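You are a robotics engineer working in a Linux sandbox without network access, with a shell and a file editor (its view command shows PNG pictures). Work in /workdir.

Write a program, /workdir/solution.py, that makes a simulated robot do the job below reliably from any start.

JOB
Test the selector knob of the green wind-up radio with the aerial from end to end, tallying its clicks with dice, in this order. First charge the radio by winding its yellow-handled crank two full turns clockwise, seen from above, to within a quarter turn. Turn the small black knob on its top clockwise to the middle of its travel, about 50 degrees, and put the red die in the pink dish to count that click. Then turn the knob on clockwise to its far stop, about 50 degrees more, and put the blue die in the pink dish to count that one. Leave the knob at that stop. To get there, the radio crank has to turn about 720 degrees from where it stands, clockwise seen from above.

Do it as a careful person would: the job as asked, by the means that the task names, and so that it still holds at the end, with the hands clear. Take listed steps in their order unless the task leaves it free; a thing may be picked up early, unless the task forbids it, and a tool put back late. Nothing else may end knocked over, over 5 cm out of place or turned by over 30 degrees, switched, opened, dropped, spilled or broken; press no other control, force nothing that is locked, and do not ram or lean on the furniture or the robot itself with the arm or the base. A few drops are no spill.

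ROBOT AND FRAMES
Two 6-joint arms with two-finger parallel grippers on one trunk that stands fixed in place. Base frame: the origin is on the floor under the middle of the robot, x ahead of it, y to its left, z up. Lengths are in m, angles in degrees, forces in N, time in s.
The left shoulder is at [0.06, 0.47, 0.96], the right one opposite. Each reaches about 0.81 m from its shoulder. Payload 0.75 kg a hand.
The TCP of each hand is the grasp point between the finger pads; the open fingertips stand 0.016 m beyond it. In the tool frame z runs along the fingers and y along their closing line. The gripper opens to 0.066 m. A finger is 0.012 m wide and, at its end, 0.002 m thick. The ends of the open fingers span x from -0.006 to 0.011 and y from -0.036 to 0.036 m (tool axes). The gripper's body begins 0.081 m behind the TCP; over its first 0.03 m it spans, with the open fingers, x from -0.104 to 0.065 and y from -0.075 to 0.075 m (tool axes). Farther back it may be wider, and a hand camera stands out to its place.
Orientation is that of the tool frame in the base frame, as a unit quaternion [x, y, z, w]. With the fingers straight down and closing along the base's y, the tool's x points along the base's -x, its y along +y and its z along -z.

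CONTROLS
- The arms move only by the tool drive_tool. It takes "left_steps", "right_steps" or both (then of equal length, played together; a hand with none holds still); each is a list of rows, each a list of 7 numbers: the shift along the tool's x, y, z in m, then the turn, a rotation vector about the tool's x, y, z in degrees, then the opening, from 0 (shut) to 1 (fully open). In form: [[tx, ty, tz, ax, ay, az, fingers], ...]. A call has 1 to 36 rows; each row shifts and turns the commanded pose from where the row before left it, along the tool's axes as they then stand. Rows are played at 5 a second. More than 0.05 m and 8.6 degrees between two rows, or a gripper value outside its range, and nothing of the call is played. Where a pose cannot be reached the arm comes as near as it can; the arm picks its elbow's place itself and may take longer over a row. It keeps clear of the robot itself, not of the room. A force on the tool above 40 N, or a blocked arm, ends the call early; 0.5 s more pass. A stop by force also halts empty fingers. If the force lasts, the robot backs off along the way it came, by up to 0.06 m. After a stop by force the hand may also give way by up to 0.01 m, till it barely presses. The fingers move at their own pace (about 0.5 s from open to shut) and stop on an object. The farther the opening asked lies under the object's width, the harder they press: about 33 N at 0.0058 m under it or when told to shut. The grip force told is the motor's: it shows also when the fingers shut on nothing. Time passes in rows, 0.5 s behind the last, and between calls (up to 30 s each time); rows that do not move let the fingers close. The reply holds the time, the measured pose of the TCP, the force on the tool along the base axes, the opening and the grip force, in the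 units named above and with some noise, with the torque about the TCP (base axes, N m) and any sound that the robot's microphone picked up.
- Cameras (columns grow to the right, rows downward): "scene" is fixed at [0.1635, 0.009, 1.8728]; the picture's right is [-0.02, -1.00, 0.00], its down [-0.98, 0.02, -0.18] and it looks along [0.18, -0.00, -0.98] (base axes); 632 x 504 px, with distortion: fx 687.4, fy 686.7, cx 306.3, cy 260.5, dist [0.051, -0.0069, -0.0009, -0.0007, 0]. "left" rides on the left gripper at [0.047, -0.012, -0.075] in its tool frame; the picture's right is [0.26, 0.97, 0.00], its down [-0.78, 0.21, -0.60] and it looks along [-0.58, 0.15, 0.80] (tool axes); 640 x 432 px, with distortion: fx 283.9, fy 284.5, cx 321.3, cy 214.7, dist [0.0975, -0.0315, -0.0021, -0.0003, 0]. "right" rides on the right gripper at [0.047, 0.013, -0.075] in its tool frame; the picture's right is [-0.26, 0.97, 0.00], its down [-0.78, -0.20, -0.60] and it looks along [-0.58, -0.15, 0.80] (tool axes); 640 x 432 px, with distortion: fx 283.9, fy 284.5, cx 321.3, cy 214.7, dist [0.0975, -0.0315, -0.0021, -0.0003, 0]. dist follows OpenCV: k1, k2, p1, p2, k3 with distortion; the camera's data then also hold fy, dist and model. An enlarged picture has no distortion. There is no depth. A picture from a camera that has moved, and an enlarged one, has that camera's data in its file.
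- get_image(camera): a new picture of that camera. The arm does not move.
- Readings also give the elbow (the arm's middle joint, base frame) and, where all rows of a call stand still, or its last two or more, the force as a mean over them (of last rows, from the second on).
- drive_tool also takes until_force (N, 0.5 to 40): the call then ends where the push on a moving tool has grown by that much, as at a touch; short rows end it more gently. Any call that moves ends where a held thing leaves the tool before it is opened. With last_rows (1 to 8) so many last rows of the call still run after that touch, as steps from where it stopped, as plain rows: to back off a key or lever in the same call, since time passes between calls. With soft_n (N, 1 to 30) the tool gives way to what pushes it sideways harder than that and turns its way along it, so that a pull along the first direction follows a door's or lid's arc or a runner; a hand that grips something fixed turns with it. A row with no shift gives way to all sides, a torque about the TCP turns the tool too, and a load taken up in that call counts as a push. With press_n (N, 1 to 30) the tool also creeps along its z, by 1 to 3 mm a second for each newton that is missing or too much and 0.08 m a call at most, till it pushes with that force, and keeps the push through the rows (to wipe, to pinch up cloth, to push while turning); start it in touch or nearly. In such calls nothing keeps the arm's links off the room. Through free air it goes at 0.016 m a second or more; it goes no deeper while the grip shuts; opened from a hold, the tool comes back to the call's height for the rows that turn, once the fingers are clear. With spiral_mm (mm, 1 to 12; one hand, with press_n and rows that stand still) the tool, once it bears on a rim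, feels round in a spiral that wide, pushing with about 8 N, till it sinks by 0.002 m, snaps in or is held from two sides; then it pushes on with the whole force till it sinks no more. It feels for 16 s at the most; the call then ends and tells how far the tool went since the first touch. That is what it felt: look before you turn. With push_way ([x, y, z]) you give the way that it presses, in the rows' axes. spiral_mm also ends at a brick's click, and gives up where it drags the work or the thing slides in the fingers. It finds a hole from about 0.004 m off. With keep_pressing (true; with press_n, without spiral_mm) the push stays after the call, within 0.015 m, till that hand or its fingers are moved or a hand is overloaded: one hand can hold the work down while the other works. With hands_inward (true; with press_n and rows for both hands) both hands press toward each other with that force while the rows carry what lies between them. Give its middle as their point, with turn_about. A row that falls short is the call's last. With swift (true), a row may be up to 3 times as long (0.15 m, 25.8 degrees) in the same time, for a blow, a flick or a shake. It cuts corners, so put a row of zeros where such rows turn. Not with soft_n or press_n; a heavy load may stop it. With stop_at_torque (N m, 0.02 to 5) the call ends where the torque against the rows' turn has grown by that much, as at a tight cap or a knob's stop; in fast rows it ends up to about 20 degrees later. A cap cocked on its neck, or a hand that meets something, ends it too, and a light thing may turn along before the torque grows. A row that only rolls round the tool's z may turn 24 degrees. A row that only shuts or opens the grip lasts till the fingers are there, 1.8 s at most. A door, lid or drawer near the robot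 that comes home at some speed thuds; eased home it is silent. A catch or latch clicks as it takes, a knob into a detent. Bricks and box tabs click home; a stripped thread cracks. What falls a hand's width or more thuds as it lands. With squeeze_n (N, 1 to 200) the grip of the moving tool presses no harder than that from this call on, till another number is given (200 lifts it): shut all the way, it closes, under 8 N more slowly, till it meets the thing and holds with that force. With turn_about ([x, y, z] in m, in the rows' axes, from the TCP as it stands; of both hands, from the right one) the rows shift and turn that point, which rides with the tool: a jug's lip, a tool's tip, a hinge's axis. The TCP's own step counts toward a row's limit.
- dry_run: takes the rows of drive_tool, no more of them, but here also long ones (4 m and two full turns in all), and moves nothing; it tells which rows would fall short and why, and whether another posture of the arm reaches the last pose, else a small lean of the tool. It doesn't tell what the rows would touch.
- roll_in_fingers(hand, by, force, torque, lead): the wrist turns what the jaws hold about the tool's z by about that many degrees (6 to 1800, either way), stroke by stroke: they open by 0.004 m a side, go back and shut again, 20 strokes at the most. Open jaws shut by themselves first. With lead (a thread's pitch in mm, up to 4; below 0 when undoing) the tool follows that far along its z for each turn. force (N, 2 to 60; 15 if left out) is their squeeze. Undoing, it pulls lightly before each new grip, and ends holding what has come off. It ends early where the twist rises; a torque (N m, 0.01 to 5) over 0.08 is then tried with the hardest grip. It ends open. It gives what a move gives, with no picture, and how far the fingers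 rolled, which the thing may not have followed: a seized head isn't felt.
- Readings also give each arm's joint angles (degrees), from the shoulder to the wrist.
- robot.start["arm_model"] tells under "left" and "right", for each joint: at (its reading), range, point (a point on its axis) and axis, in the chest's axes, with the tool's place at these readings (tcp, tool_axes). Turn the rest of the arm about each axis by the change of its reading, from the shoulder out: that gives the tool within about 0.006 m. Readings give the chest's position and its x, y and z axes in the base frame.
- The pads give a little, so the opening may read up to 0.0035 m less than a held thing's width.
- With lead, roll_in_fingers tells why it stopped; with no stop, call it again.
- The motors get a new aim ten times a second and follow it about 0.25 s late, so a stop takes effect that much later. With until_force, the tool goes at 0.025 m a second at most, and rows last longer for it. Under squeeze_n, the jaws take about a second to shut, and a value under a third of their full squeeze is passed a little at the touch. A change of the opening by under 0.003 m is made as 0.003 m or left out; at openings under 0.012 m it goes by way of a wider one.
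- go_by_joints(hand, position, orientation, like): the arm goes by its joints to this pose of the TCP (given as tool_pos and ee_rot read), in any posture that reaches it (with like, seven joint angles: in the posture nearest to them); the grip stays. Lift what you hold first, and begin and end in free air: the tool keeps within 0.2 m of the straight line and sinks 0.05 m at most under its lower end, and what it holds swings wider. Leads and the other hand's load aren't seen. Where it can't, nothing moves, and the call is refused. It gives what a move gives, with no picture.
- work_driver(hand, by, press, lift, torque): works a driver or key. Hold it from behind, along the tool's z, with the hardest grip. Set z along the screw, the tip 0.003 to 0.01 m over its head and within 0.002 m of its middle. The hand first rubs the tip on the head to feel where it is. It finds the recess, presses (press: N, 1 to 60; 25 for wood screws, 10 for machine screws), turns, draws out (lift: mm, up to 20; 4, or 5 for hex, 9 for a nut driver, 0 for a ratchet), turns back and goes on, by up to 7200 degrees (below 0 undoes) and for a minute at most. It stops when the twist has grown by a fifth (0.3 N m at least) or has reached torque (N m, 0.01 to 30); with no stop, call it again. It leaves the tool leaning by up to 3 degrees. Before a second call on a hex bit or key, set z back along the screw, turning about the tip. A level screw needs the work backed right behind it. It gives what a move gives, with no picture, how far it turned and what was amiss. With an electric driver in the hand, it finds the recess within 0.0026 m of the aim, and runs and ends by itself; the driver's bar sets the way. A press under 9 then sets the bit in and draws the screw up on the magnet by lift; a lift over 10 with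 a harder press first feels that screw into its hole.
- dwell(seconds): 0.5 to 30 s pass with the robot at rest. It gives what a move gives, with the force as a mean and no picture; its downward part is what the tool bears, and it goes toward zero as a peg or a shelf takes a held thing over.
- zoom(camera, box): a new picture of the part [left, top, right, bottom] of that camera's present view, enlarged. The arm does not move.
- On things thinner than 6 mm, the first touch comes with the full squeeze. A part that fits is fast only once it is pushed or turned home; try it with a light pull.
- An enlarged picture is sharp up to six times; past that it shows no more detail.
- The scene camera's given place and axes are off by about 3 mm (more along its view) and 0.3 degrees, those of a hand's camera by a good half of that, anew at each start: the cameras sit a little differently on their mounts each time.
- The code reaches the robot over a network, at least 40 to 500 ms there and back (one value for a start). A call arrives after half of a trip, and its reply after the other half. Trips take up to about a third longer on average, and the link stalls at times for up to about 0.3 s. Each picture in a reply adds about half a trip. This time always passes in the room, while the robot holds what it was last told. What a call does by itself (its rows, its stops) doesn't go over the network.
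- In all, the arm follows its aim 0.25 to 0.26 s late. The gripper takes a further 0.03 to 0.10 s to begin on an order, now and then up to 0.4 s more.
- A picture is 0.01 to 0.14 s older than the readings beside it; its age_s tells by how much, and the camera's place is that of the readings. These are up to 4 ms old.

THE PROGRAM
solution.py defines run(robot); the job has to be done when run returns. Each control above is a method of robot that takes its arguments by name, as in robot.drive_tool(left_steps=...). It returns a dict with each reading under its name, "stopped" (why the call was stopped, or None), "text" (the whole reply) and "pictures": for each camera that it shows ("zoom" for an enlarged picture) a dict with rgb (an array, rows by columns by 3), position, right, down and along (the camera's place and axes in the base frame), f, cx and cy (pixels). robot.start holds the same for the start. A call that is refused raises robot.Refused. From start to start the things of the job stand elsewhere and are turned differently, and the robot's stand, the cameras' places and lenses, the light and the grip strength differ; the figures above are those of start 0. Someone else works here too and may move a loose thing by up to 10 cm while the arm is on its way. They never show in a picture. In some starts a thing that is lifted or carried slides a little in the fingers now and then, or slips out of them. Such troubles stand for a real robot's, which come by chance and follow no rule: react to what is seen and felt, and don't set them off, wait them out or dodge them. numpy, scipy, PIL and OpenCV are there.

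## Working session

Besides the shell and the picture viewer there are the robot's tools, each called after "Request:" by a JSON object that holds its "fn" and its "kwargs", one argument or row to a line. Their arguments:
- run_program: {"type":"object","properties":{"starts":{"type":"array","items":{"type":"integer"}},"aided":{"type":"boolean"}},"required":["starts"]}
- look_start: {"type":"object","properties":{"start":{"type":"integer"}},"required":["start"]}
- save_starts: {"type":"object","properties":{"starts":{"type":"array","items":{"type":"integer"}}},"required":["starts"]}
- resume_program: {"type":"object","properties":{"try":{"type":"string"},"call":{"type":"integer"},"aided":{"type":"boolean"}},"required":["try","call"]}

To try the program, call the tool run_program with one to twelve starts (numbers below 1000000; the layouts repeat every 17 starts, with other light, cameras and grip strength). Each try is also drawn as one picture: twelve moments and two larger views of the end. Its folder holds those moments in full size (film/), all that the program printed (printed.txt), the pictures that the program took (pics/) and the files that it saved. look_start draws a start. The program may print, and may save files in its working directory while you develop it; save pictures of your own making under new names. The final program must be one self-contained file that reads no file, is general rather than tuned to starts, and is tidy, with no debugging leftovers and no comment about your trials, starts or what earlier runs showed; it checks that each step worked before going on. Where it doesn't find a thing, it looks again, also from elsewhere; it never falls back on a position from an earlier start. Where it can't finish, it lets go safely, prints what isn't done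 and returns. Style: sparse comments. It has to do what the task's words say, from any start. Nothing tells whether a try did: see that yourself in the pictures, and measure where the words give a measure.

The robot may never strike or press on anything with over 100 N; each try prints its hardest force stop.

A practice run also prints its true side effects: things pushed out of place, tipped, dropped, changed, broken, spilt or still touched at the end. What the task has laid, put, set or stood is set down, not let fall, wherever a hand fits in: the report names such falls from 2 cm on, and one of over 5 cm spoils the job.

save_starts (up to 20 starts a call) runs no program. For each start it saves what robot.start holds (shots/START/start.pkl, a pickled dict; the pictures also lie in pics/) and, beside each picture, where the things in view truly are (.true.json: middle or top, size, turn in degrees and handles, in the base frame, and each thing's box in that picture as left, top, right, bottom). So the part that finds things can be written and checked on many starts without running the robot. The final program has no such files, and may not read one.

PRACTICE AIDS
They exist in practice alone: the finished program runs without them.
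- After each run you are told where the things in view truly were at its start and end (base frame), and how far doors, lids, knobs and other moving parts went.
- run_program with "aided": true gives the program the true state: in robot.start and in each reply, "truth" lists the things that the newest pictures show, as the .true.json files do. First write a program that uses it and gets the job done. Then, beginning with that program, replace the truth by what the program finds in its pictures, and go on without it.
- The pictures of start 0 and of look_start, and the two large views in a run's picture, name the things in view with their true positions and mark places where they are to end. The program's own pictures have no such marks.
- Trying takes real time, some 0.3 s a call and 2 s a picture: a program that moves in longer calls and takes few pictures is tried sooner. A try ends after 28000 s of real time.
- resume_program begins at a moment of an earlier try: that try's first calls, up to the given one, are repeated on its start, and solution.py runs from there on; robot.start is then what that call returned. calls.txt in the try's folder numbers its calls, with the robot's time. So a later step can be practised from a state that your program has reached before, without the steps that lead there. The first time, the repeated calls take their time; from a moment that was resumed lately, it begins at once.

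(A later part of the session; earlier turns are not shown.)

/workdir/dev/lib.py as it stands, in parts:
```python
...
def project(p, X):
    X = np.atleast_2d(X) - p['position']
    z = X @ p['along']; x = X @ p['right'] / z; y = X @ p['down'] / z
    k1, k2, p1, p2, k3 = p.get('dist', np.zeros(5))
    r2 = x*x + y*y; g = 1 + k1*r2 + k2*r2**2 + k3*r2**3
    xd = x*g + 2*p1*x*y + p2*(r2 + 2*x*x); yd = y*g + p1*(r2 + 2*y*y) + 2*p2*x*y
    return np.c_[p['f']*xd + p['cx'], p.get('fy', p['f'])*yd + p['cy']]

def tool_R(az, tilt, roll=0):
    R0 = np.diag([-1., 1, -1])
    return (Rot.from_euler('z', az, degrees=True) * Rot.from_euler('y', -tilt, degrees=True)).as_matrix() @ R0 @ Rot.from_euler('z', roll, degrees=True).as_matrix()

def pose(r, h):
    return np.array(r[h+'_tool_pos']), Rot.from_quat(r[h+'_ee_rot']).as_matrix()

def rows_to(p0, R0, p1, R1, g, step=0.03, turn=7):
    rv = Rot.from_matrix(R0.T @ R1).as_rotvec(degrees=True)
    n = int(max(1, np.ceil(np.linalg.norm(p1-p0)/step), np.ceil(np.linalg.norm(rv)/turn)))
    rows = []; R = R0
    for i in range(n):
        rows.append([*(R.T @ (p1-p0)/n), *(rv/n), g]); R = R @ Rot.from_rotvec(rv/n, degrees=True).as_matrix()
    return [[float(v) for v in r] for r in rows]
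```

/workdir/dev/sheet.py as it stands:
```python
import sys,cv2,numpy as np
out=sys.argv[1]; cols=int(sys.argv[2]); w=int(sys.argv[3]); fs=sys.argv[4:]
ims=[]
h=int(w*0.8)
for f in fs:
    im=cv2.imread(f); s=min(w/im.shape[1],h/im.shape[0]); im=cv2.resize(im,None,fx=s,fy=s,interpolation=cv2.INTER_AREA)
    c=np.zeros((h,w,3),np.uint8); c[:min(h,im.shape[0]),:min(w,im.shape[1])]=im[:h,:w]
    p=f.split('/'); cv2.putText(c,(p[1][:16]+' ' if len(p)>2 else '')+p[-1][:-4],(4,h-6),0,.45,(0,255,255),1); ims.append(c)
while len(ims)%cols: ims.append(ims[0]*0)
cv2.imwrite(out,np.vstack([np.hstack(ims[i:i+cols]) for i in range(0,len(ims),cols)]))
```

Request:
{"fn": "run_program", "kwargs": {
  "starts": [2]
}}

```text
start 2: the program ran to its end; ended at 40 s after 40 calls; force stops 0; side effects: none; picture: runs/004_start2/film.png
truly, at the start (base frame, m): radio crank middle [0.55, -0.155, 0.843], turned to 0.0 degrees (shut 0.0, open 360.0); wind-up radio mode dial middle [0.538, -0.048, 0.829], turned to 0.0 degrees (shut 0.0, open 100.0); number die middle [0.426, 0.041, 0.759], turned -17.0 degrees; sweet dish middle [0.576, 0.103, 0.765], turned 131.0 degrees; number die middle [0.315, 0.103, 0.759], turned -88.0 degrees; tag printer print button middle [0.574, 0.252, 0.788], slid to -0.0 (shut 0.0, open 0.003); plastic drawer tag middle [0.52, 0.29, 0.753], turned -90.0 degrees; wind-up radio middle [0.55, -0.1, 0.85], turned -90.0 degrees
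truly, at the end (base frame, m): radio crank middle [0.55, -0.155, 0.843], turned to 0.0 degrees (shut 0.0, open 360.0); wind-up radio mode dial middle [0.538, -0.048, 0.829], turned to 0.0 degrees (shut 0.0, open 100.0); number die middle [0.426, 0.041, 0.759], turned -17.0 degrees; sweet dish middle [0.576, 0.103, 0.765], turned 131.0 degrees; number die middle [0.315, 0.103, 0.759], turned -88.0 degrees; tag printer print button middle [0.574, 0.252, 0.788], slid to -0.0 (shut 0.0, open 0.003); plastic drawer tag middle [0.52, 0.29, 0.753], turned -90.0 degrees; tag printer u button middle [0.602, 0.238, 0.788], slid to -0.0 (shut 0.0, open 0.003); tag printer t button middle [0.602, 0.267, 0.788], slid to -0.0 (shut 0.0, open 0.003); tag printer k button middle [0.628, 0.238, 0.788], slid to -0.0 (shut 0.0, open 0.003); tag printer s button middle [0.602, 0.296, 0.788], slid to -0.0 (shut 0.0, open 0.003); tag printer g button middle [0.628, 0.267, 0.788], slid to -0.0 (shut 0.0, open 0.003); tag printer r button middle [0.602, 0.325, 0.788], slid to -0.0 (shut 0.0, open 0.003); tag printer e button middle [0.628, 0.296, 0.788], slid to -0.0 (shut 0.0, open 0.003); plastic drawer tag middle [0.52, 0.37, 0.753], turned -90.0 degrees; tag printer clear button middle [0.574, 0.368, 0.788], slid to -0.0 (shut 0.0, open 0.003)
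truly, parts that move: radio crank turns from 0 (shut) to 360 (open) degrees: 0 at the start, 0 to 0 on the way, 0 at the end; wind-up radio mode dial turns from 0 (shut) to 100 (open) degrees: 0 at the start, 0 to 0 on the way, 0 at the end; tag printer print button slides from 0 (shut) to 3 (open) mm: -0 at the start, -0 to -0 on the way, -0 at the end; tag printer u button slides from 0 (shut) to 3 (open) mm: -0 at the start, -0 to -0 on the way, -0 at the end; tag printer t button slides from 0 (shut) to 3 (open) mm: -0 at the start, -0 to -0 on the way, -0 at the end; tag printer k button slides from 0 (shut) to 3 (open) mm: -0 at the start, -0 to -0 on the way, -0 at the end; tag printer s button slides from 0 (shut) to 3 (open) mm: -0 at the start, -0 to -0 on the way, -0 at the end; tag printer g button slides from 0 (shut) to 3 (open) mm: -0 at the start, -0 to -0 on the way, -0 at the end
.4, 2.7] [-2.3, 0.4, -6.8] None 0.066
err [-4.6  1.1 -7.4] [0.3495 1.0141 0.1531] [42.0, 22.1, 0.0, 103.3, -0.5, 35.6, 2.2] [-6.0, 3.5, -5.8] None 0.066
axis 1
err [-1.6 -0.7 -7.1] [0.3983 0.8627 0.0352] [41.5, 22.2, 0.0, 103.2, -0.2, 35.6, 1.5] [4.8, -5.5, -4.9] None 0.066
err [-1.8 -1.3 -9.3] [ 0.4011  1.2378 -0.0052] [41.1, 22.2, 0.0, 103.7, 0.1, 35.4, 0.9] [12.1, -12.6, -3.7] None 0.066
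err [-2.1 -1.7 -9.3] [0.4583 1.3504 0.0941] [40.8, 21.8, 0.0, 104.3, 0.3, 35.2, 0.3] [11.6, -11.7, -4.4] None 0.066
err [-2.2  2.3 -9.3] [ 0.4212  1.3377 -0.1181] [40.8, 21.8, 0.0, 104.3, 0.3, 35.2, 0.5] [3.9, -1.8, -5.0] None 0.066
err [-3.   2.6 -7.5] [ 0.3926  0.9738 -0.2224] [41.3, 21.8, 0.0, 104.0, 0.1, 35.3, 1.2] [-4.7, 5.9, -5.8] None 0.066
err [-2.4  2.3 -4.3] [ 0.3827  0.6166 -0.2206] [41.7, 21.8, 0.0, 103.3, -0.2, 35.6, 1.9] [-6.5, 7.7, -3.2] None 0.066
err [-1.9  2.4 -1.1] [ 0.5044  0.2095 -0.0929] [42.1, 21.8, 0.0, 102.7, -0.5, 35.8, 2.4] [-8.2, 9.7, -1.3] None 0.066
err [-1.7  1.4  2.5] [ 0.4832 -0.1727 -0.1588] [42.5, 21.8, 0.0, 101.9, -0.7, 36.2, 3.1] [-11.4, 12.0, -0.5] None 0.066
err [-1.2 -2.4  2.7] [ 0.3756 -0.2264  0.0789] [42.5, 21.8, 0.0, 101.9, -0.8, 36.2, 2.8] [3.5, -3.7, 2.5] None 0.066
err [-0.6 -2.6  0.8] [0.3855 0.1303 0.0772] [42.1, 21.8, 0.0, 102.3, -0.5, 36.1, 2.2] [6.7, -7.0, 3.0] None 0.066
axis 2
err [-0.6 -1.7 -4.2] [0.4242 0.2364 0.0704] [41.9, 21.8, 0.0, 102.4, -0.4, 36.1, 2.0] [6.7, -8.1, -1.7] None 0.066
err [-2.4  0.4 -9.2] [0.3495 1.0141 0.1531] [41.9, 21.8, 0.0, 102.4, -0.4, 36.9, 2.1] [1.4, -2.1, -6.1] None 0.066
err [ -4.2   1.7 -13.3] [0.3622 1.7466 0.1111] [41.9, 21.8, 0.0, 102.4, -0.4, 37.5, 2.1] [0.3, -0.7, -9.6] None 0.066
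err [-3.7  0.9 -9.2] [0.3523 1.3891 0.1128] [41.9, 21.7, 0.0, 102.4, -0.4, 37.2, 2.0] [3.8, -5.3, -3.8] None 0.066
err [-2.3 -0.3 -4.5] [0.5229 0.8306 0.1225] [41.9, 21.7, 0.0, 102.4, -0.4, 36.7, 2.0] [4.8, -5.1, -1.6] None 0.066
err [-0.3 -1.8  0.4] [0.3855 0.1303 0.0772] [41.9, 21.7, 0.0, 102.4, -0.4, 36.0, 2.0] [6.2, -7.7, 1.4] None 0.066
err [ 0.8 -2.9  5. ] [ 0.4501 -0.3899  0.1056] [41.9, 21.7, 0.0, 102.5, -0.4, 35.4, 2.0] [4.5, -4.6, 3.6] None 0.066
err [ 0.9 -3.1  8.2] [ 0.4401 -0.7464  0.1073] [41.9, 21.7, 0.0, 102.8, -0.4, 34.8, 2.0] [2.0, -3.3, 6.5] None 0.066
err [ 0.5 -2.7  3.9] [ 0.4788 -0.6405  0.1005] [41.9, 21.7, 0.0, 102.8, -0.4, 34.9, 2.0] [-0.7, -0.2, 1.8] None 0.066
err [-1.  -1.4 -1. ] [ 0.4529 -0.0144  0.0653] [41.9, 21.7, 0.0, 102.8, -0.4, 35.5, 2.0] [-3.3, 2.4, -1.9] None 0.066
```

```bash
cd /workdir; head -22 runs/004_start2/printed.txt; ls runs/004_start2; python3 dev/sheet.py dev/s.png 3 632 runs/004_start2/pics/*zoom.png
```

```text
err [-4.1 -0.4  3.8] [0.1374 0.2936 0.3247] [41.9, 30.9, 0.0, 83.3, 0.4, 65.8, 81.2] [-13.4, 10.8, 1.2] None 0.033
err [-3.7 -0.4  3.4] [0.1374 0.2935 0.2168] [41.8, 31.0, 0.0, 83.3, 0.4, 65.7, 81.2] [-13.5, 11.6, 1.6] None 0.033
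err [-1.6 -1.2  3.1] [ 0.3665 -0.298  -0.0012] [41.7, 31.3, 0.0, 82.8, 0.4, 65.7, -8.7] [-9.7, 9.1, 1.7] None 0.033
err [-1.6 -1.2  3.1] [ 0.3665 -0.298  -0.0012] [41.7, 31.3, 0.0, 82.8, 0.4, 65.7, -8.8] [-9.5, 7.5, 1.1] None 0.033
err [-1.7 -1.1  3.1] [-0.353  -0.3718 -0.2922] [41.7, 31.3, 0.0, 82.8, 0.4, 65.7, -98.5] [-9.2, 7.7, 0.7] None 0.0
err [-1.7 -1.1  3.1] [-0.3529 -0.3717 -0.0376] [41.7, 31.3, 0.0, 82.8, 0.4, 65.7, -98.6] [-9.3, 7.2, 1.6] None 0.0
err [ -0.8   0.7 -10.4] [ 0.5973  1.5289 -0.1889] [41.6, 23.1, 0.0, 102.2, 0.0, 36.3, 1.6] [14.1, -10.4, -3.3] None 0.066
axis 0
err [ -4.8   0.7 -10.3] [ 0.3151  1.3764 -0.0994] [41.7, 23.1, 0.0, 102.3, -0.2, 36.0, 1.8] [-0.8, 0.3, -5.9] None 0.066
err [-4.7  0.4 -7.2] [ 0.4298  0.9867 -0.0102] [41.4, 23.1, 0.0, 101.7, 0.0, 36.2, 1.2] [-6.9, 4.8, -6.1] None 0.066
err [-4.2 -0.2 -3.4] [0.3883 0.5056 0.0369] [41.0, 23.1, 0.0, 100.9, 0.2, 36.5, 0.7] [-9.3, 7.4, -3.5] None 0.066
err [ 0.  -0.2 -3.2] [ 0.4758  0.4603 -0.0879] [41.0, 23.1, 0.0, 100.9, 0.2, 36.5, 0.8] [4.7, -3.6, -0.6] None 0.066
err [ 0.7  0.1 -5.9] [ 0.354   0.8676 -0.2156] [41.2, 23.1, 0.0, 101.4, 0.1, 36.4, 1.2] [11.8, -9.2, -1.1] None 0.066
err [-0.5  0.6 -9.9] [ 0.4212  1.3377 -0.1181] [41.6, 23.0, 0.0, 102.3, -0.2, 36.0, 1.8] [13.5, -11.1, -3.7] None 0.066
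err [ -0.2   0.8 -10.8] [ 0.4212  1.3377 -0.1181] [42.0, 22.7, 0.0, 103.1, -0.4, 35.6, 2.3] [14.4, -11.5, -3.7] None 0.066
err [-0.1  0.8 -9.8] [ 0.4212  1.3377 -0.1181] [42.4, 22.1, 0.0, 103.8, -0.7, 35.4, 2.9] [13.3, -11.4, -4.4] None 0.066
err [-3.9  1.1 -9.8] [0.3136 1.2828 0.1195] [42.4, 22.1, 0.0, 103.8, -0.7, 35.4, 2.7] [-2.3, 0.4, -6.8] None 0.066
err [-4.6  1.1 -7.4] [0.3495 1.0141 0.1531] [42.0, 22.1, 0.0, 103.3, -0.5, 35.6, 2.2] [-6.0, 3.5, -5.8] None 0.066
axis 1
err [-1.6 -0.7 -7.1] [0.3983 0.8627 0.0352] [41.5, 22.2, 0.0, 103.2, -0.2, 35.6, 1.5] [4.8, -5.5, -4.9] None 0.066
err [-1.8 -1.3 -9.3] [ 0.4011  1.2378 -0.0052] [41.1, 22.2, 0.0, 103.7, 0.1, 35.4, 0.9] [12.1, -12.6, -3.7] None 0.066
err [-2.1 -1.7 -9.3] [0.4583 1.3504 0.0941] [40.8, 21.8, 0.0, 104.3, 0.3, 35.2, 0.3] [11.6, -11.7, -4.4] None 0.066
calls.txt
film
film.png
log.pkl
pics
printed.txt
solution.py
```

View /workdir/dev/s.png

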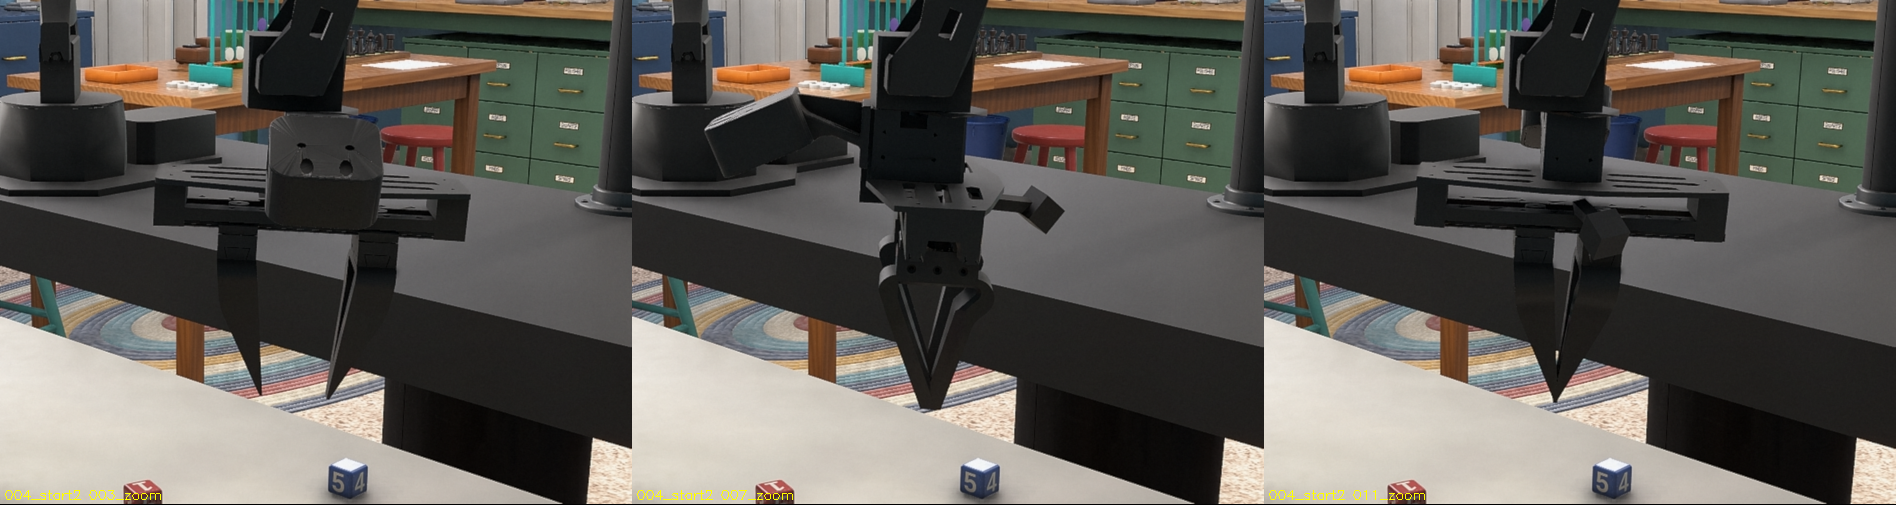

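```bash
cd /workdir; cat > dev/e3.py <<'E'
def run(robot):
    T = robot.start['truth']
    get = lambda n: [t for t in T if t['name']==n]
    log = dict(start={k:v for k,v in robot.start.items()}, moves=[], pics=[])
    cmd = {}
    def joint(H,P,R):
        r = robot.go_by_joints(hand=H, position=[float(v) for v in P], orientation=[float(v) for v in Rot.from_matrix(R).as_quat()])
        cmd[H]=(np.array(P),R); rec(H,r,'joint'); return r
    def rec(H,r,tag):
        log['moves'].append(dict(H=H,cmd=cmd[H],tag=tag,r={k:v for k,v in r.items() if k not in('truth','text')}))
    def go(H,P,R,g=1):
        rows = rows_to(*cmd[H], P, R, g)
        for i in range(0, len(rows), 36):
            r = robot.drive_tool(**{H+'_steps':rows[i:i+36]})
        cmd[H]=(np.array(P),R); rec(H,r,'go')
        if r['stopped']: print(r['stopped'])
        return r
    def shot(tag,cam,X=None,half=None,r=None):
        if X is None: p = robot.get_image(camera=cam)['pictures'][cam]
        else:
            base = last[cam]
            c = project(base, X)[0]; hh,ww = base['rgb'].shape[:2]
            h = min(max(base['f']*half/((X-base['position'])@base['along']), ww/12), ww/2-1); v=h*hh/ww
            c = np.clip(c,[h,v],[ww-h,hh-v])
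            p = robot.zoom(camera=cam, box=[int(c[0]-h), int(c[1]-v), int(c[0]+h), int(c[1]+v)])['pictures']['zoom']
        if X is None: last[cam]=p
        log['pics'].append(dict(tag=tag,cam=cam,p=p,r=None if r is None else {k:v for k,v in r.items() if k not in('truth','text')}))
    last={}
    joint('left',[0.32,0.70,1.07],tool_R(40,0)); joint('right',[0.32,-0.70,1.07],tool_R(-40,0))
    knob = np.array(get('wind-up radio mode dial')[0]['centre']); crank = np.array(get('radio crank')[0]['handles'][0])
    dish = np.array(get('sweet dish')[0]['centre']); dice=[np.array(t['centre']) for t in get('number die')]
    shot('scene','scene')
    shot('radio','scene',knob+[0.012,-0.052,-0.02],0.14); shot('knob','scene',knob,0.04); shot('dish','scene',dish,0.1)
    for d in dice: shot('die','scene',d,0.04)
    H='right'; R=tool_R(35,30)
    go(H,np.array([0.38,-0.3,1.0]),R,.6)
    for b in (0.10,0.045):
        r=go(H,crank-R[:,2]*b,R,.6); shot('crank',H,r=r); shot('crankz',H,(crank+knob)/2,0.09,r=r)
    for az,b in ((50,0.06),(0,0.04)):
        R=tool_R(az,30)
        r=go(H,knob+[0,0,.02]-R[:,2]*b,R,.5); shot('knob',H,r=r); shot('knobz',H,knob,0.04,r=r)
    rng=np.random.default_rng(0)
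    P=knob+[-0.05,-0.05,.1]; R=tool_R(30,30)
    for i in range(14): go(H,P+rng.uniform(-.02,.02,3),R@Rot.from_rotvec(rng.uniform(-4,4,3),degrees=True).as_matrix())
    go(H,np.array([0.38,-0.3,1.0]),R); joint('right',[0.32,-0.70,1.07],tool_R(-40,0))
    H='left'
    d=max(dice,key=lambda d:d[1]); az=np.degrees(np.arctan2(d[1]-.47,d[0]-.06)); R=tool_R(az,20)
    go(H,np.array([0.36,0.3,1.0]),R,.7)
    for b in (0.12,0.06,0.035):
        r=go(H,d-R[:,2]*b,R,.7); shot('die',H,r=r); shot('diez',H,d,0.04,r=r)
    go(H,d+[0,0,.12],R,.7)
    az=np.degrees(np.arctan2(dish[1]-.47,dish[0]-.06)); R=tool_R(az,25)
    r=go(H,dish-R[:,2]*.1,R,.27); shot('dish',H,r=r)
    P=np.array([.42,.15,.9])
    for i in range(14): go(H,P+rng.uniform(-.02,.02,3),R@Rot.from_rotvec(rng.uniform(-4,4,3),degrees=True).as_matrix())
    pickle.dump(log,open('log.pkl','wb'))
E
cat dev/lib.py dev/e3.py > solution.py
```

```text
(no output)
```

Request:
{"fn": "run_program", "kwargs": {
  "starts": [0,6,13],
  "aided": true
}}

```text
start 0: the program ran to its end; ended at 78 s after 64 calls; force stops 0; side effects: none; picture: runs/005_start0/film.png
truly, at the start (base frame, m): radio crank middle [0.55, -0.155, 0.843], turned to 0.0 degrees (shut 0.0, open 360.0); wind-up radio mode dial middle [0.538, -0.048, 0.829], turned to 0.0 degrees (shut 0.0, open 100.0); number die middle [0.35, 0.189, 0.759], turned 106.0 degrees; sweet dish middle [0.535, 0.149, 0.765], turned 172.0 degrees; number die middle [0.341, 0.103, 0.759], turned -44.0 degrees; tag printer print button middle [0.574, 0.252, 0.788], slid to -0.0 (shut 0.0, open 0.003); plastic drawer tag middle [0.52, 0.29, 0.753], turned -90.0 degrees; tag printer u button middle [0.602, 0.238, 0.788], slid to -0.0 (shut 0.0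, open 0.003); tag printer t button middle [0.602, 0.267, 0.788], slid to -0.0 (shut 0.0, open 0.003); tag printer s button middle [0.602, 0.296, 0.788], slid to -0.0 (shut 0.0, open 0.003); plastic drawer tag middle [0.52, 0.37, 0.753], turned -90.0 degrees; tag printer clear button middle [0.574, 0.368, 0.788], slid to -0.0 (shut 0.0, open 0.003); tag printer r button middle [0.602, 0.325, 0.788], slid to -0.0 (shut 0.0, open 0.003); tag printer k button middle [0.628, 0.238, 0.788], slid to -0.0 (shut 0.0, open 0.003); tag printer g button middle [0.628, 0.267, 0.788], slid to -0.0 (shut 0.0, open 0.003); tag printer o button middle [0.602, 0.354, 0.788], slid to -0.0 (shut 0.0, open 0.003)
truly, at the end (base frame, m): radio crank middle [0.55, -0.155, 0.843], turned to 0.0 degrees (shut 0.0, open 360.0); wind-up radio mode dial middle [0.538, -0.048, 0.829], turned to 0.0 degrees (shut 0.0, open 100.0); number die middle [0.35, 0.189, 0.759], turned 106.0 degrees; sweet dish middle [0.535, 0.149, 0.765], turned 172.0 degrees; number die middle [0.341, 0.103, 0.759], turned -44.0 degrees; tag printer print button middle [0.574, 0.252, 0.788], slid to -0.0 (shut 0.0, open 0.003); plastic drawer tag middle [0.52, 0.29, 0.753], turned -90.0 degrees; tag printer u button middle [0.602, 0.238, 0.788], slid to -0.0 (shut 0.0, open 0.003); tag printer t button middle [0.602, 0.267, 0.788], slid to -0.0 (shut 0.0, open 0.003); tag printer k button middle [0.628, 0.238, 0.788], slid to -0.0 (shut 0.0, open 0.003); tag printer s button middle [0.602, 0.296, 0.788], slid to -0.0 (shut 0.0, open 0.003); tag printer g button middle [0.628, 0.267, 0.788], slid to -0.0 (shut 0.0, open 0.003); tag printer r button middle [0.602, 0.325, 0.788], slid to -0.0 (shut 0.0, open 0.003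); plastic drawer tag middle [0.52, 0.37, 0.753], turned -90.0 degrees; tag printer e button middle [0.628, 0.296, 0.788], slid to -0.0 (shut 0.0, open 0.003); tag printer clear button middle [0.574, 0.368, 0.788], slid to -0.0 (shut 0.0, open 0.003)
truly, parts that move: radio crank turns from 0 (shut) to 360 (open) degrees: 0 at the start, 0 to 0 on the way, 0 at the end; wind-up radio mode dial turns from 0 (shut) to 100 (open) degrees: 0 at the start, 0 to 0 on the way, 0 at the end; tag printer print button slides from 0 (shut) to 3 (open) mm: -0 at the start, -0 to -0 on the way, -0 at the end; tag printer u button slides from 0 (shut) to 3 (open) mm: -0 at the start, -0 to -0 on the way, -0 at the end; tag printer t button slides from 0 (shut) to 3 (open) mm: -0 at the start, -0 to -0 on the way, -0 at the end; tag printer s button slides from 0 (shut) to 3 (open) mm: -0 at the start, -0 to -0 on the way, -0 at the end; tag printer clear button slides from 0 (shut) to 3 (open) mm: -0 at the start, -0 to -0 on the way, -0 at the end; tag printer r button slides from 0 (shut) to 3 (open) mm: -0 at the start, -0 to -0 on the way, -0 at the end

start 6: the program ran to its end; ended at 77 s after 64 calls; force stops 0; side effects: none; picture: runs/005_start6/film.png
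truly, at the start (base frame, m): radio crank middle [0.55, -0.155, 0.843], turned to 0.0 degrees (shut 0.0, open 360.0); wind-up radio mode dial middle [0.538, -0.048, 0.829], turned to 0.0 degrees (shut 0.0, open 100.0); number die middle [0.418, 0.292, 0.759], turned 89.0 degrees; sweet dish middle [0.579, 0.1, 0.765], turned -156.0 degrees; number die middle [0.341, 0.155, 0.759], turned 93.0 degrees; tag printer print button middle [0.574, 0.252, 0.788], slid to -0.0 (shut 0.0, open 0.003); plastic drawer tag middle [0.52, 0.29, 0.753], turned -90.0 degrees; tag printer u button middle [0.602, 0.238, 0.788], slid to -0.0 (shut 0.0, open 0.003); tag printer t button middle [0.602, 0.267, 0.788], slid to -0.0 (shut 0.0, open 0.003); tag printer s button middle [0.602, 0.296, 0.788], slid to -0.0 (shut 0.0, open 0.003); tag printer k button middle [0.628, 0.238, 0.788], slid to -0.0 (shut 0.0, open 0.003); tag printer g button middle [0.628, 0.267, 0.788], slid to -0.0 (shut 0.0, open 0.003); plastic drawer tag middle [0.52, 0.37, 0.753], turned -90.0 degrees; tag printer r button middle [0.602, 0.325, 0.788], slid to -0.0 (shut 0.0, open 0.003); tag printer clear button middle [0.574, 0.368, 0.788], slid to -0.0 (shut 0.0, open 0.003); counting coin bank zero button middle [0.695, 0.083, 0.851], slid to -0.0 (shut 0.0, open 0.003)
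truly, at the end (base frame, m): radio crank middle [0.55, -0.155, 0.843], turned to 0.0 degrees (shut 0.0, open 360.0); wind-up radio mode dial middle [0.538, -0.048, 0.829], turned to 0.0 degrees (shut 0.0, open 100.0); number die middle [0.418, 0.292, 0.759], turned 89.0 degrees; sweet dish middle [0.579, 0.1, 0.765], turned -156.0 degrees; number die middle [0.341, 0.155, 0.759], turned 93.0 degrees; tag printer print button middle [0.574, 0.252, 0.788], slid to -0.0 (shut 0.0, open 0.003); plastic drawer tag middle [0.52, 0.29, 0.753], turned -90.0 degrees; tag printer u button middle [0.602, 0.238, 0.788], slid to -0.0 (shut 0.0, open 0.003); tag printer t button middle [0.602, 0.267, 0.788], slid to -0.0 (shut 0.0, open 0.003); tag printer k button middle [0.628, 0.238, 0.788], slid to -0.0 (shut 0.0, open 0.003); tag printer s button middle [0.602, 0.296, 0.788], slid to -0.0 (shut 0.0, open 0.003); tag printer g button middle [0.628, 0.267, 0.788], slid to -0.0 (shut 0.0, open 0.003); tag printer r button middle [0.602, 0.325, 0.788], slid to -0.0 (shut 0.0, open 0.003); tag printer e button middle [0.628, 0.296, 0.788], slid to -0.0 (shut 0.0, open 0.003); counting coin bank zero button middle [0.695, 0.083, 0.851], slid to -0.0 (shut 0.0, open 0.003); tag printer middle [0.65, 0.31, 0.774], turned -90.0 degrees
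truly, parts that move: radio crank turns from 0 (shut) to 360 (open) degrees: 0 at the start, 0 to 0 on the way, 0 at the end; wind-up radio mode dial turns from 0 (shut) to 100 (open) degrees: 0 at the start, 0 to 0 on the way, 0 at the end; tag printer print button slides from 0 (shut) to 3 (open) mm: -0 at the start, -0 to -0 on the way, -0 at the end; tag printer u button slides from 0 (shut) to 3 (open) mm: -0 at the start, -0 to -0 on the way, -0 at the end; tag printer t button slides from 0 (shut) to 3 (open) mm: -0 at the start, -0 to -0 on the way, -0 at the end; tag printer s button slides from 0 (shut) to 3 (open) mm: -0 at the start, -0 to -0 on the way, -0 at the end; tag printer k button slides from 0 (shut) to 3 (open) mm: -0 at the start, -0 to -0 on the way, -0 at the end; tag printer g button slides from 0 (shut) to 3 (open) mm: -0 at the start, -0 to -0 on the way, -0 at the end

start 13: the program ran to its end; ended at 58 s after 64 calls; force stops 0; side effects: none; picture: runs/005_start13/film.png
truly, at the start (base frame, m): radio crank middle [0.5, -0.155, 0.843], turned to 0.0 degrees (shut 0.0, open 360.0); wind-up radio mode dial middle [0.488, -0.048, 0.829], turned to 0.0 degrees (shut 0.0, open 100.0); number die middle [0.325, 0.044, 0.759], turned -129.0 degrees; sweet dish middle [0.49, 0.068, 0.765], turned -142.0 degrees; number die middle [0.384, -0.046, 0.759], turned 138.0 degrees; wind-up radio middle [0.5, -0.1, 0.85], turned -90.0 degrees; badge blank middle [0.485, -0.32, 0.753], turned 22.0 degrees; tag printer print button middle [0.524, 0.252, 0.788], slid to -0.0 (shut 0.0, open 0.003); tag printer u button middle [0.552, 0.238, 0.788], slid to -0.0 (shut 0.0, open 0.003); counting coin bank zero button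 middle [0.645, 0.083, 0.851], slid to -0.0 (shut 0.0, open 0.003); badge blank middle [0.485, -0.38, 0.753], turned -34.0 degrees; plastic drawer tag middle [0.47, 0.29, 0.753], turned -90.0 degrees; tag printer t button middle [0.552, 0.267, 0.788], slid to -0.0 (shut 0.0, open 0.003); tag printer k button middle [0.578, 0.238, 0.788], slid to -0.0 (shut 0.0, open 0.003); tag printer s button middle [0.552, 0.296, 0.788], slid to -0.0 (shut 0.0, open 0.003); tag printer g button middle [0.578, 0.267, 0.788], slid to -0.0 (shut 0.0, open 0.003)
truly, at the end (base frame, m): radio crank middle [0.5, -0.155, 0.843], turned to 0.0 degrees (shut 0.0, open 360.0); wind-up radio mode dial middle [0.488, -0.048, 0.829], turned to 0.0 degrees (shut 0.0, open 100.0); number die middle [0.325, 0.044, 0.759], turned -129.0 degrees; sweet dish middle [0.49, 0.068, 0.765], turned -142.0 degrees; number die middle [0.384, -0.046, 0.759], turned 138.0 degrees; tag printer print button middle [0.524, 0.252, 0.788], slid to -0.0 (shut 0.0, open 0.003); tag printer u button middle [0.552, 0.238, 0.788], slid to -0.0 (shut 0.0, open 0.003); plastic drawer tag middle [0.47, 0.29, 0.753], turned -90.0 degrees; tag printer t button middle [0.552, 0.267, 0.788], slid to -0.0 (shut 0.0, open 0.003); tag printer k button middle [0.578, 0.238, 0.788], slid to -0.0 (shut 0.0, open 0.003); tag printer s button middle [0.552, 0.296, 0.788], slid to -0.0 (shut 0.0, open 0.003); tag printer g button middle [0.578, 0.267, 0.788], slid to -0.0 (shut 0.0, open 0.003); tag printer e button middle [0.578, 0.296, 0.788], slid to -0.0 (shut 0.0, open 0.003); tag printer r button middle [0.552, 0.325, 0.788], slid to -0.0 (shut 0.0, open 0.003); tag printer d button middle [0.578, 0.325, 0.788], slid to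 -0.0 (shut 0.0, open 0.003); tag printer clear button middle [0.524, 0.368, 0.788], slid to -0.0 (shut 0.0, open 0.003)
truly, parts that move: radio crank turns from 0 (shut) to 360 (open) degrees: 0 at the start, 0 to 0 on the way, 0 at the end; wind-up radio mode dial turns from 0 (shut) to 100 (open) degrees: 0 at the start, 0 to 0 on the way, 0 at the end; tag printer print button slides from 0 (shut) to 3 (open) mm: -0 at the start, -0 to -0 on the way, -0 at the end; tag printer u button slides from 0 (shut) to 3 (open) mm: -0 at the start, -0 to -0 on the way, -0 at the end; counting coin bank zero button slides from 0 (shut) to 3 (open) mm: -0 at the start, -0 to -0 on the way, -0 at the end; tag printer t button slides from 0 (shut) to 3 (open) mm: -0 at the start, -0 to -0 on the way, -0 at the end; tag printer k button slides from 0 (shut) to 3 (open) mm: -0 at the start, -0 to -0 on the way, -0 at the end; tag printer s button slides from 0 (shut) to 3 (open) mm: -0 at the start, -0 to -0 on the way, -0 at the end
```

```bash
cd /workdir; cat > dev/fr.py <<'E'
import sys; sys.path.insert(0,'dev')
from lib import *
def fk(m,q):
    R=np.eye(3); t=np.zeros(3); ax=[];pt=[]
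    for a,p,q0,qi in zip(np.array(m['axis']),np.array(m['point']),m['at'],q):
        ax.append(R@a); pt.append(R@p+t)
        Q=Rot.from_rotvec(a*np.radians(qi-q0)).as_matrix()
        t=t+R@(p-Q@p); R=R@Q
    P=R@m['tcp']+t; ax=np.array(ax); pt=np.array(pt)
    return P+[0,0,.96],R@np.array(m['tool_axes']).T,np.vstack([np.cross(ax,P-pt).T,ax.T])
for s in (0,6):
    L=pickle.load(open(f'runs/005_start{s}/log.pkl','rb'))
    prev={}
    D={'left':[],'right':[]}
    for mv in L['moves']:
        H=mv['H']; r=mv['r']; m=L['start']['arm_model'][H]; q=np.array(r[H+'_joint angles'])
        P,R,J=fk(m,q); p,Q=pose(r,H)
        e=np.degrees(np.linalg.pinv(J)@np.r_[mv['cmd'][0]-p,Rot.from_matrix(mv['cmd'][1]@Q.T).as_rotvec()])
        dq=q-prev.get(H,q); prev[H]=q
        k=[0,1,3,4,5,6]
        if s==0 and H=='right': print(H[0],mv['tag'],'fkerr',np.round((P-p)*1000,1),'dq',np.round(dq[k],1),'e',np.round(e[k],2))
        D[H].append((dq[k],e[k]))
    for H in D:
        dq=np.array([d[0] for d in D[H]]); e=np.array([d[1] for d in D[H]])
        print(s,H)
        for j in range(6): print('  ',j,'+ %.2f %.2f  - %.2f %.2f'%(e[dq[:,j]>.5,j].mean(),e[dq[:,j]>.5,j].std(),e[dq[:,j]<-.5,j].mean(),e[dq[:,j]<-.5,j].std()))
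E
python3 dev/fr.py; cat > dev/ps.py <<'E'
import sys,pickle,cv2,numpy as np
L=pickle.load(open(sys.argv[1],'rb')); ims=[]
for i,x in enumerate(L['pics']):
    im=cv2.resize(x['p']['rgb'][:,:,::-1],(380,280),interpolation=cv2.INTER_AREA); cv2.putText(im,f"{i} {x['tag']}",(4,274),0,.5,(0,255,255),1); ims.append(im)
while len(ims)%5: ims.append(ims[0]*0)
cv2.imwrite('dev/s.png',np.vstack([np.hstack(ims[i:i+5]) for i in range(0,len(ims),5)]))
E
python3 dev/ps.py runs/005_start0/log.pkl
```

```text
r joint fkerr [ 0.   0.3 -0.1] dq [0. 0. 0. 0. 0. 0.] e [-0.08 -1.94  0.22  0.03 -0.24  0.15]
r go fkerr [-0.1  0.3  0. ] dq [ 66.4 -15.5  33.7   7.  -48.8 -11.6] e [ 0.37  0.53 -1.14  0.15 -0.32 -0.46]
r go fkerr [-0.2  0.2 -0.1] dq [  5.7  33.9 -28.6  -3.4  -5.8   6.6] e [ 0.19  0.14 -1.62 -0.35  0.65  0.46]
r go fkerr [-0.2  0.2  0. ] dq [ 0.3  8.7 -4.2 -0.1 -4.   0.1] e [ 0.08 -0.07 -1.18  0.19 -0.1  -0.07]
r go fkerr [ 0.1  0.  -0.2] dq [  8.1   9.5 -18.    4.1   8.8  -8.4] e [ 0.18 -0.2  -1.34  0.26  0.44 -0.18]
r go fkerr [-0.3  0.2 -0.3] dq [ 10.4  11.  -17.  -33.2  17.5  74.1] e [ 0.2  -0.12 -1.33 -0.42  0.43  0.21]
r go fkerr [-0.1  0.7  0.2] dq [ -9.1 -16.7  26.8  24.1 -18.7 -45.8] e [-0.14 -2.71  0.37  0.31 -0.25 -0.22]
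r go fkerr [0.2 0.3 0.3] dq [  4.3  -0.1  -5.4 -11.9   7.2   5. ] e [ 0.29 -0.65 -1.64 -0.44  0.65  0.35]
r go fkerr [ 0.1 -0.1  0.3] dq [-5.3 -1.7  2.7 10.7 -1.9 -8.2] e [-0.23 -2.22 -0.61  0.51  0.3  -0.18]
r go fkerr [-0.2  0.2 -0.2] dq [ 2.7 -0.3  6.2 -1.7 -7.4  5.2] e [ 0.28 -2.03 -0.28 -0.32 -0.22  0.3 ]
r go fkerr [ 0.5 -0.1  0.3] dq [ 1.7  0.1 -6.3 -9.1  9.   7.6] e [ 0.12 -2.1  -1.99 -0.27  1.13 -0.  ]
r go fkerr [0.1 0.2 0.4] dq [-0.5  0.1  2.3  0.5 -6.7 -2.9] e [-0.26 -0.37 -0.01  0.38 -0.17 -0.59]
r go fkerr [ 0.1  0.1 -0.2] dq [ 0.8  0.1 -3.7  4.6  4.7 -3. ] e [ 0.12 -1.34 -1.34  0.29  0.48 -0.41]
r go fkerr [-0.1  0.6  0.2] dq [ 0.  -0.4  6.9 -7.9 -6.9  8.5] e [-0.13 -2.41 -0.45 -0.48  0.09  0.46]
r go fkerr [-0.  -0.4 -0.3] dq [  0.6   0.   -4.8   9.7   8.1 -11.4] e [ 0.03 -2.11 -1.16  0.36  0.53 -0.24]
r go fkerr [ 0.2 -0.   0.1] dq [-0.7 -2.4  7.9 -8.9 -9.1  6.5] e [-0.23 -2.58  0.21 -0.32 -0.42  0.27]
r go fkerr [-0.3  0.3 -0.1] dq [-0.8 -0.1  0.2  2.6 -1.8  2. ] e [-0.18 -0.73 -0.09  0.06 -0.43  0.37]
r go fkerr [-0.   0.4  0.6] dq [ 1.1  1.9 -6.2  7.1  5.3 -2.5] e [ 0.24 -0.36 -0.95 -0.11  0.28  0.37]
r go fkerr [ 0.1 -0.1  0.1] dq [ 0.4  1.2 -3.2 -3.6  2.8  3.4] e [ 0.08 -0.16 -1.13 -0.05  0.28  0.13]
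r go fkerr [0.3 0.2 0.5] dq [-2.7  0.1 -0.9  0.8  0.8 -4.8] e [-0.31 -0.82 -1.25  0.47  0.2  -0.52]
r go fkerr [-0.1 -0.5 -0.3] dq [-14.5 -42.7  44.4  10.7  -3.2 -22.6] e [-0.34 -1.85 -0.05 -0.03  0.6  -0.27]
r joint fkerr [-0.1 -0.5  0.5] dq [-68.8  11.2 -31.5  -2.1  49.3   2.3] e [-0.3   0.19 -1.23  0.06  0.58 -0.03]
0 left
   0 + 0.22 0.26  - -0.25 0.13
   1 + -0.15 0.23  - -2.23 0.79
   2 + 0.37 0.57  - -0.70 0.40
   3 + 0.19 0.12  - -0.37 0.31
   4 + 0.21 0.23  - -0.41 0.32
   5 + 0.29 0.53  - -0.41 0.21
0 right
   0 + 0.20 0.09  - -0.25 0.07
   1 + -0.08 0.18  - -1.77 1.18
   2 + -0.25 0.46  - -1.35 0.27
   3 + 0.23 0.20  - -0.29 0.17
   4 + 0.50 0.25  - -0.02 0.37
   5 + 0.25 0.16  - -0.27 0.25
6 left
   0 + 0.23 0.17  - -0.25 0.15
   1 + 0.08 0.20  - -2.06 0.92
   2 + 0.35 0.52  - -0.81 0.27
   3 + 0.18 0.36  - -0.36 0.28
   4 + 0.18 0.24  - -0.76 0.31
   5 + 0.27 0.45  - -0.32 0.45
6 right
   0 + 0.11 0.05  - -0.25 0.12
   1 + -0.08 0.17  - -1.94 1.09
   2 + -0.03 0.40  - -1.11 0.31
   3 + 0.22 0.15  - -0.24 0.34
   4 + 0.49 0.31  - -0.18 0.35
   5 + 0.30 0.31  - -0.25 0.27
```

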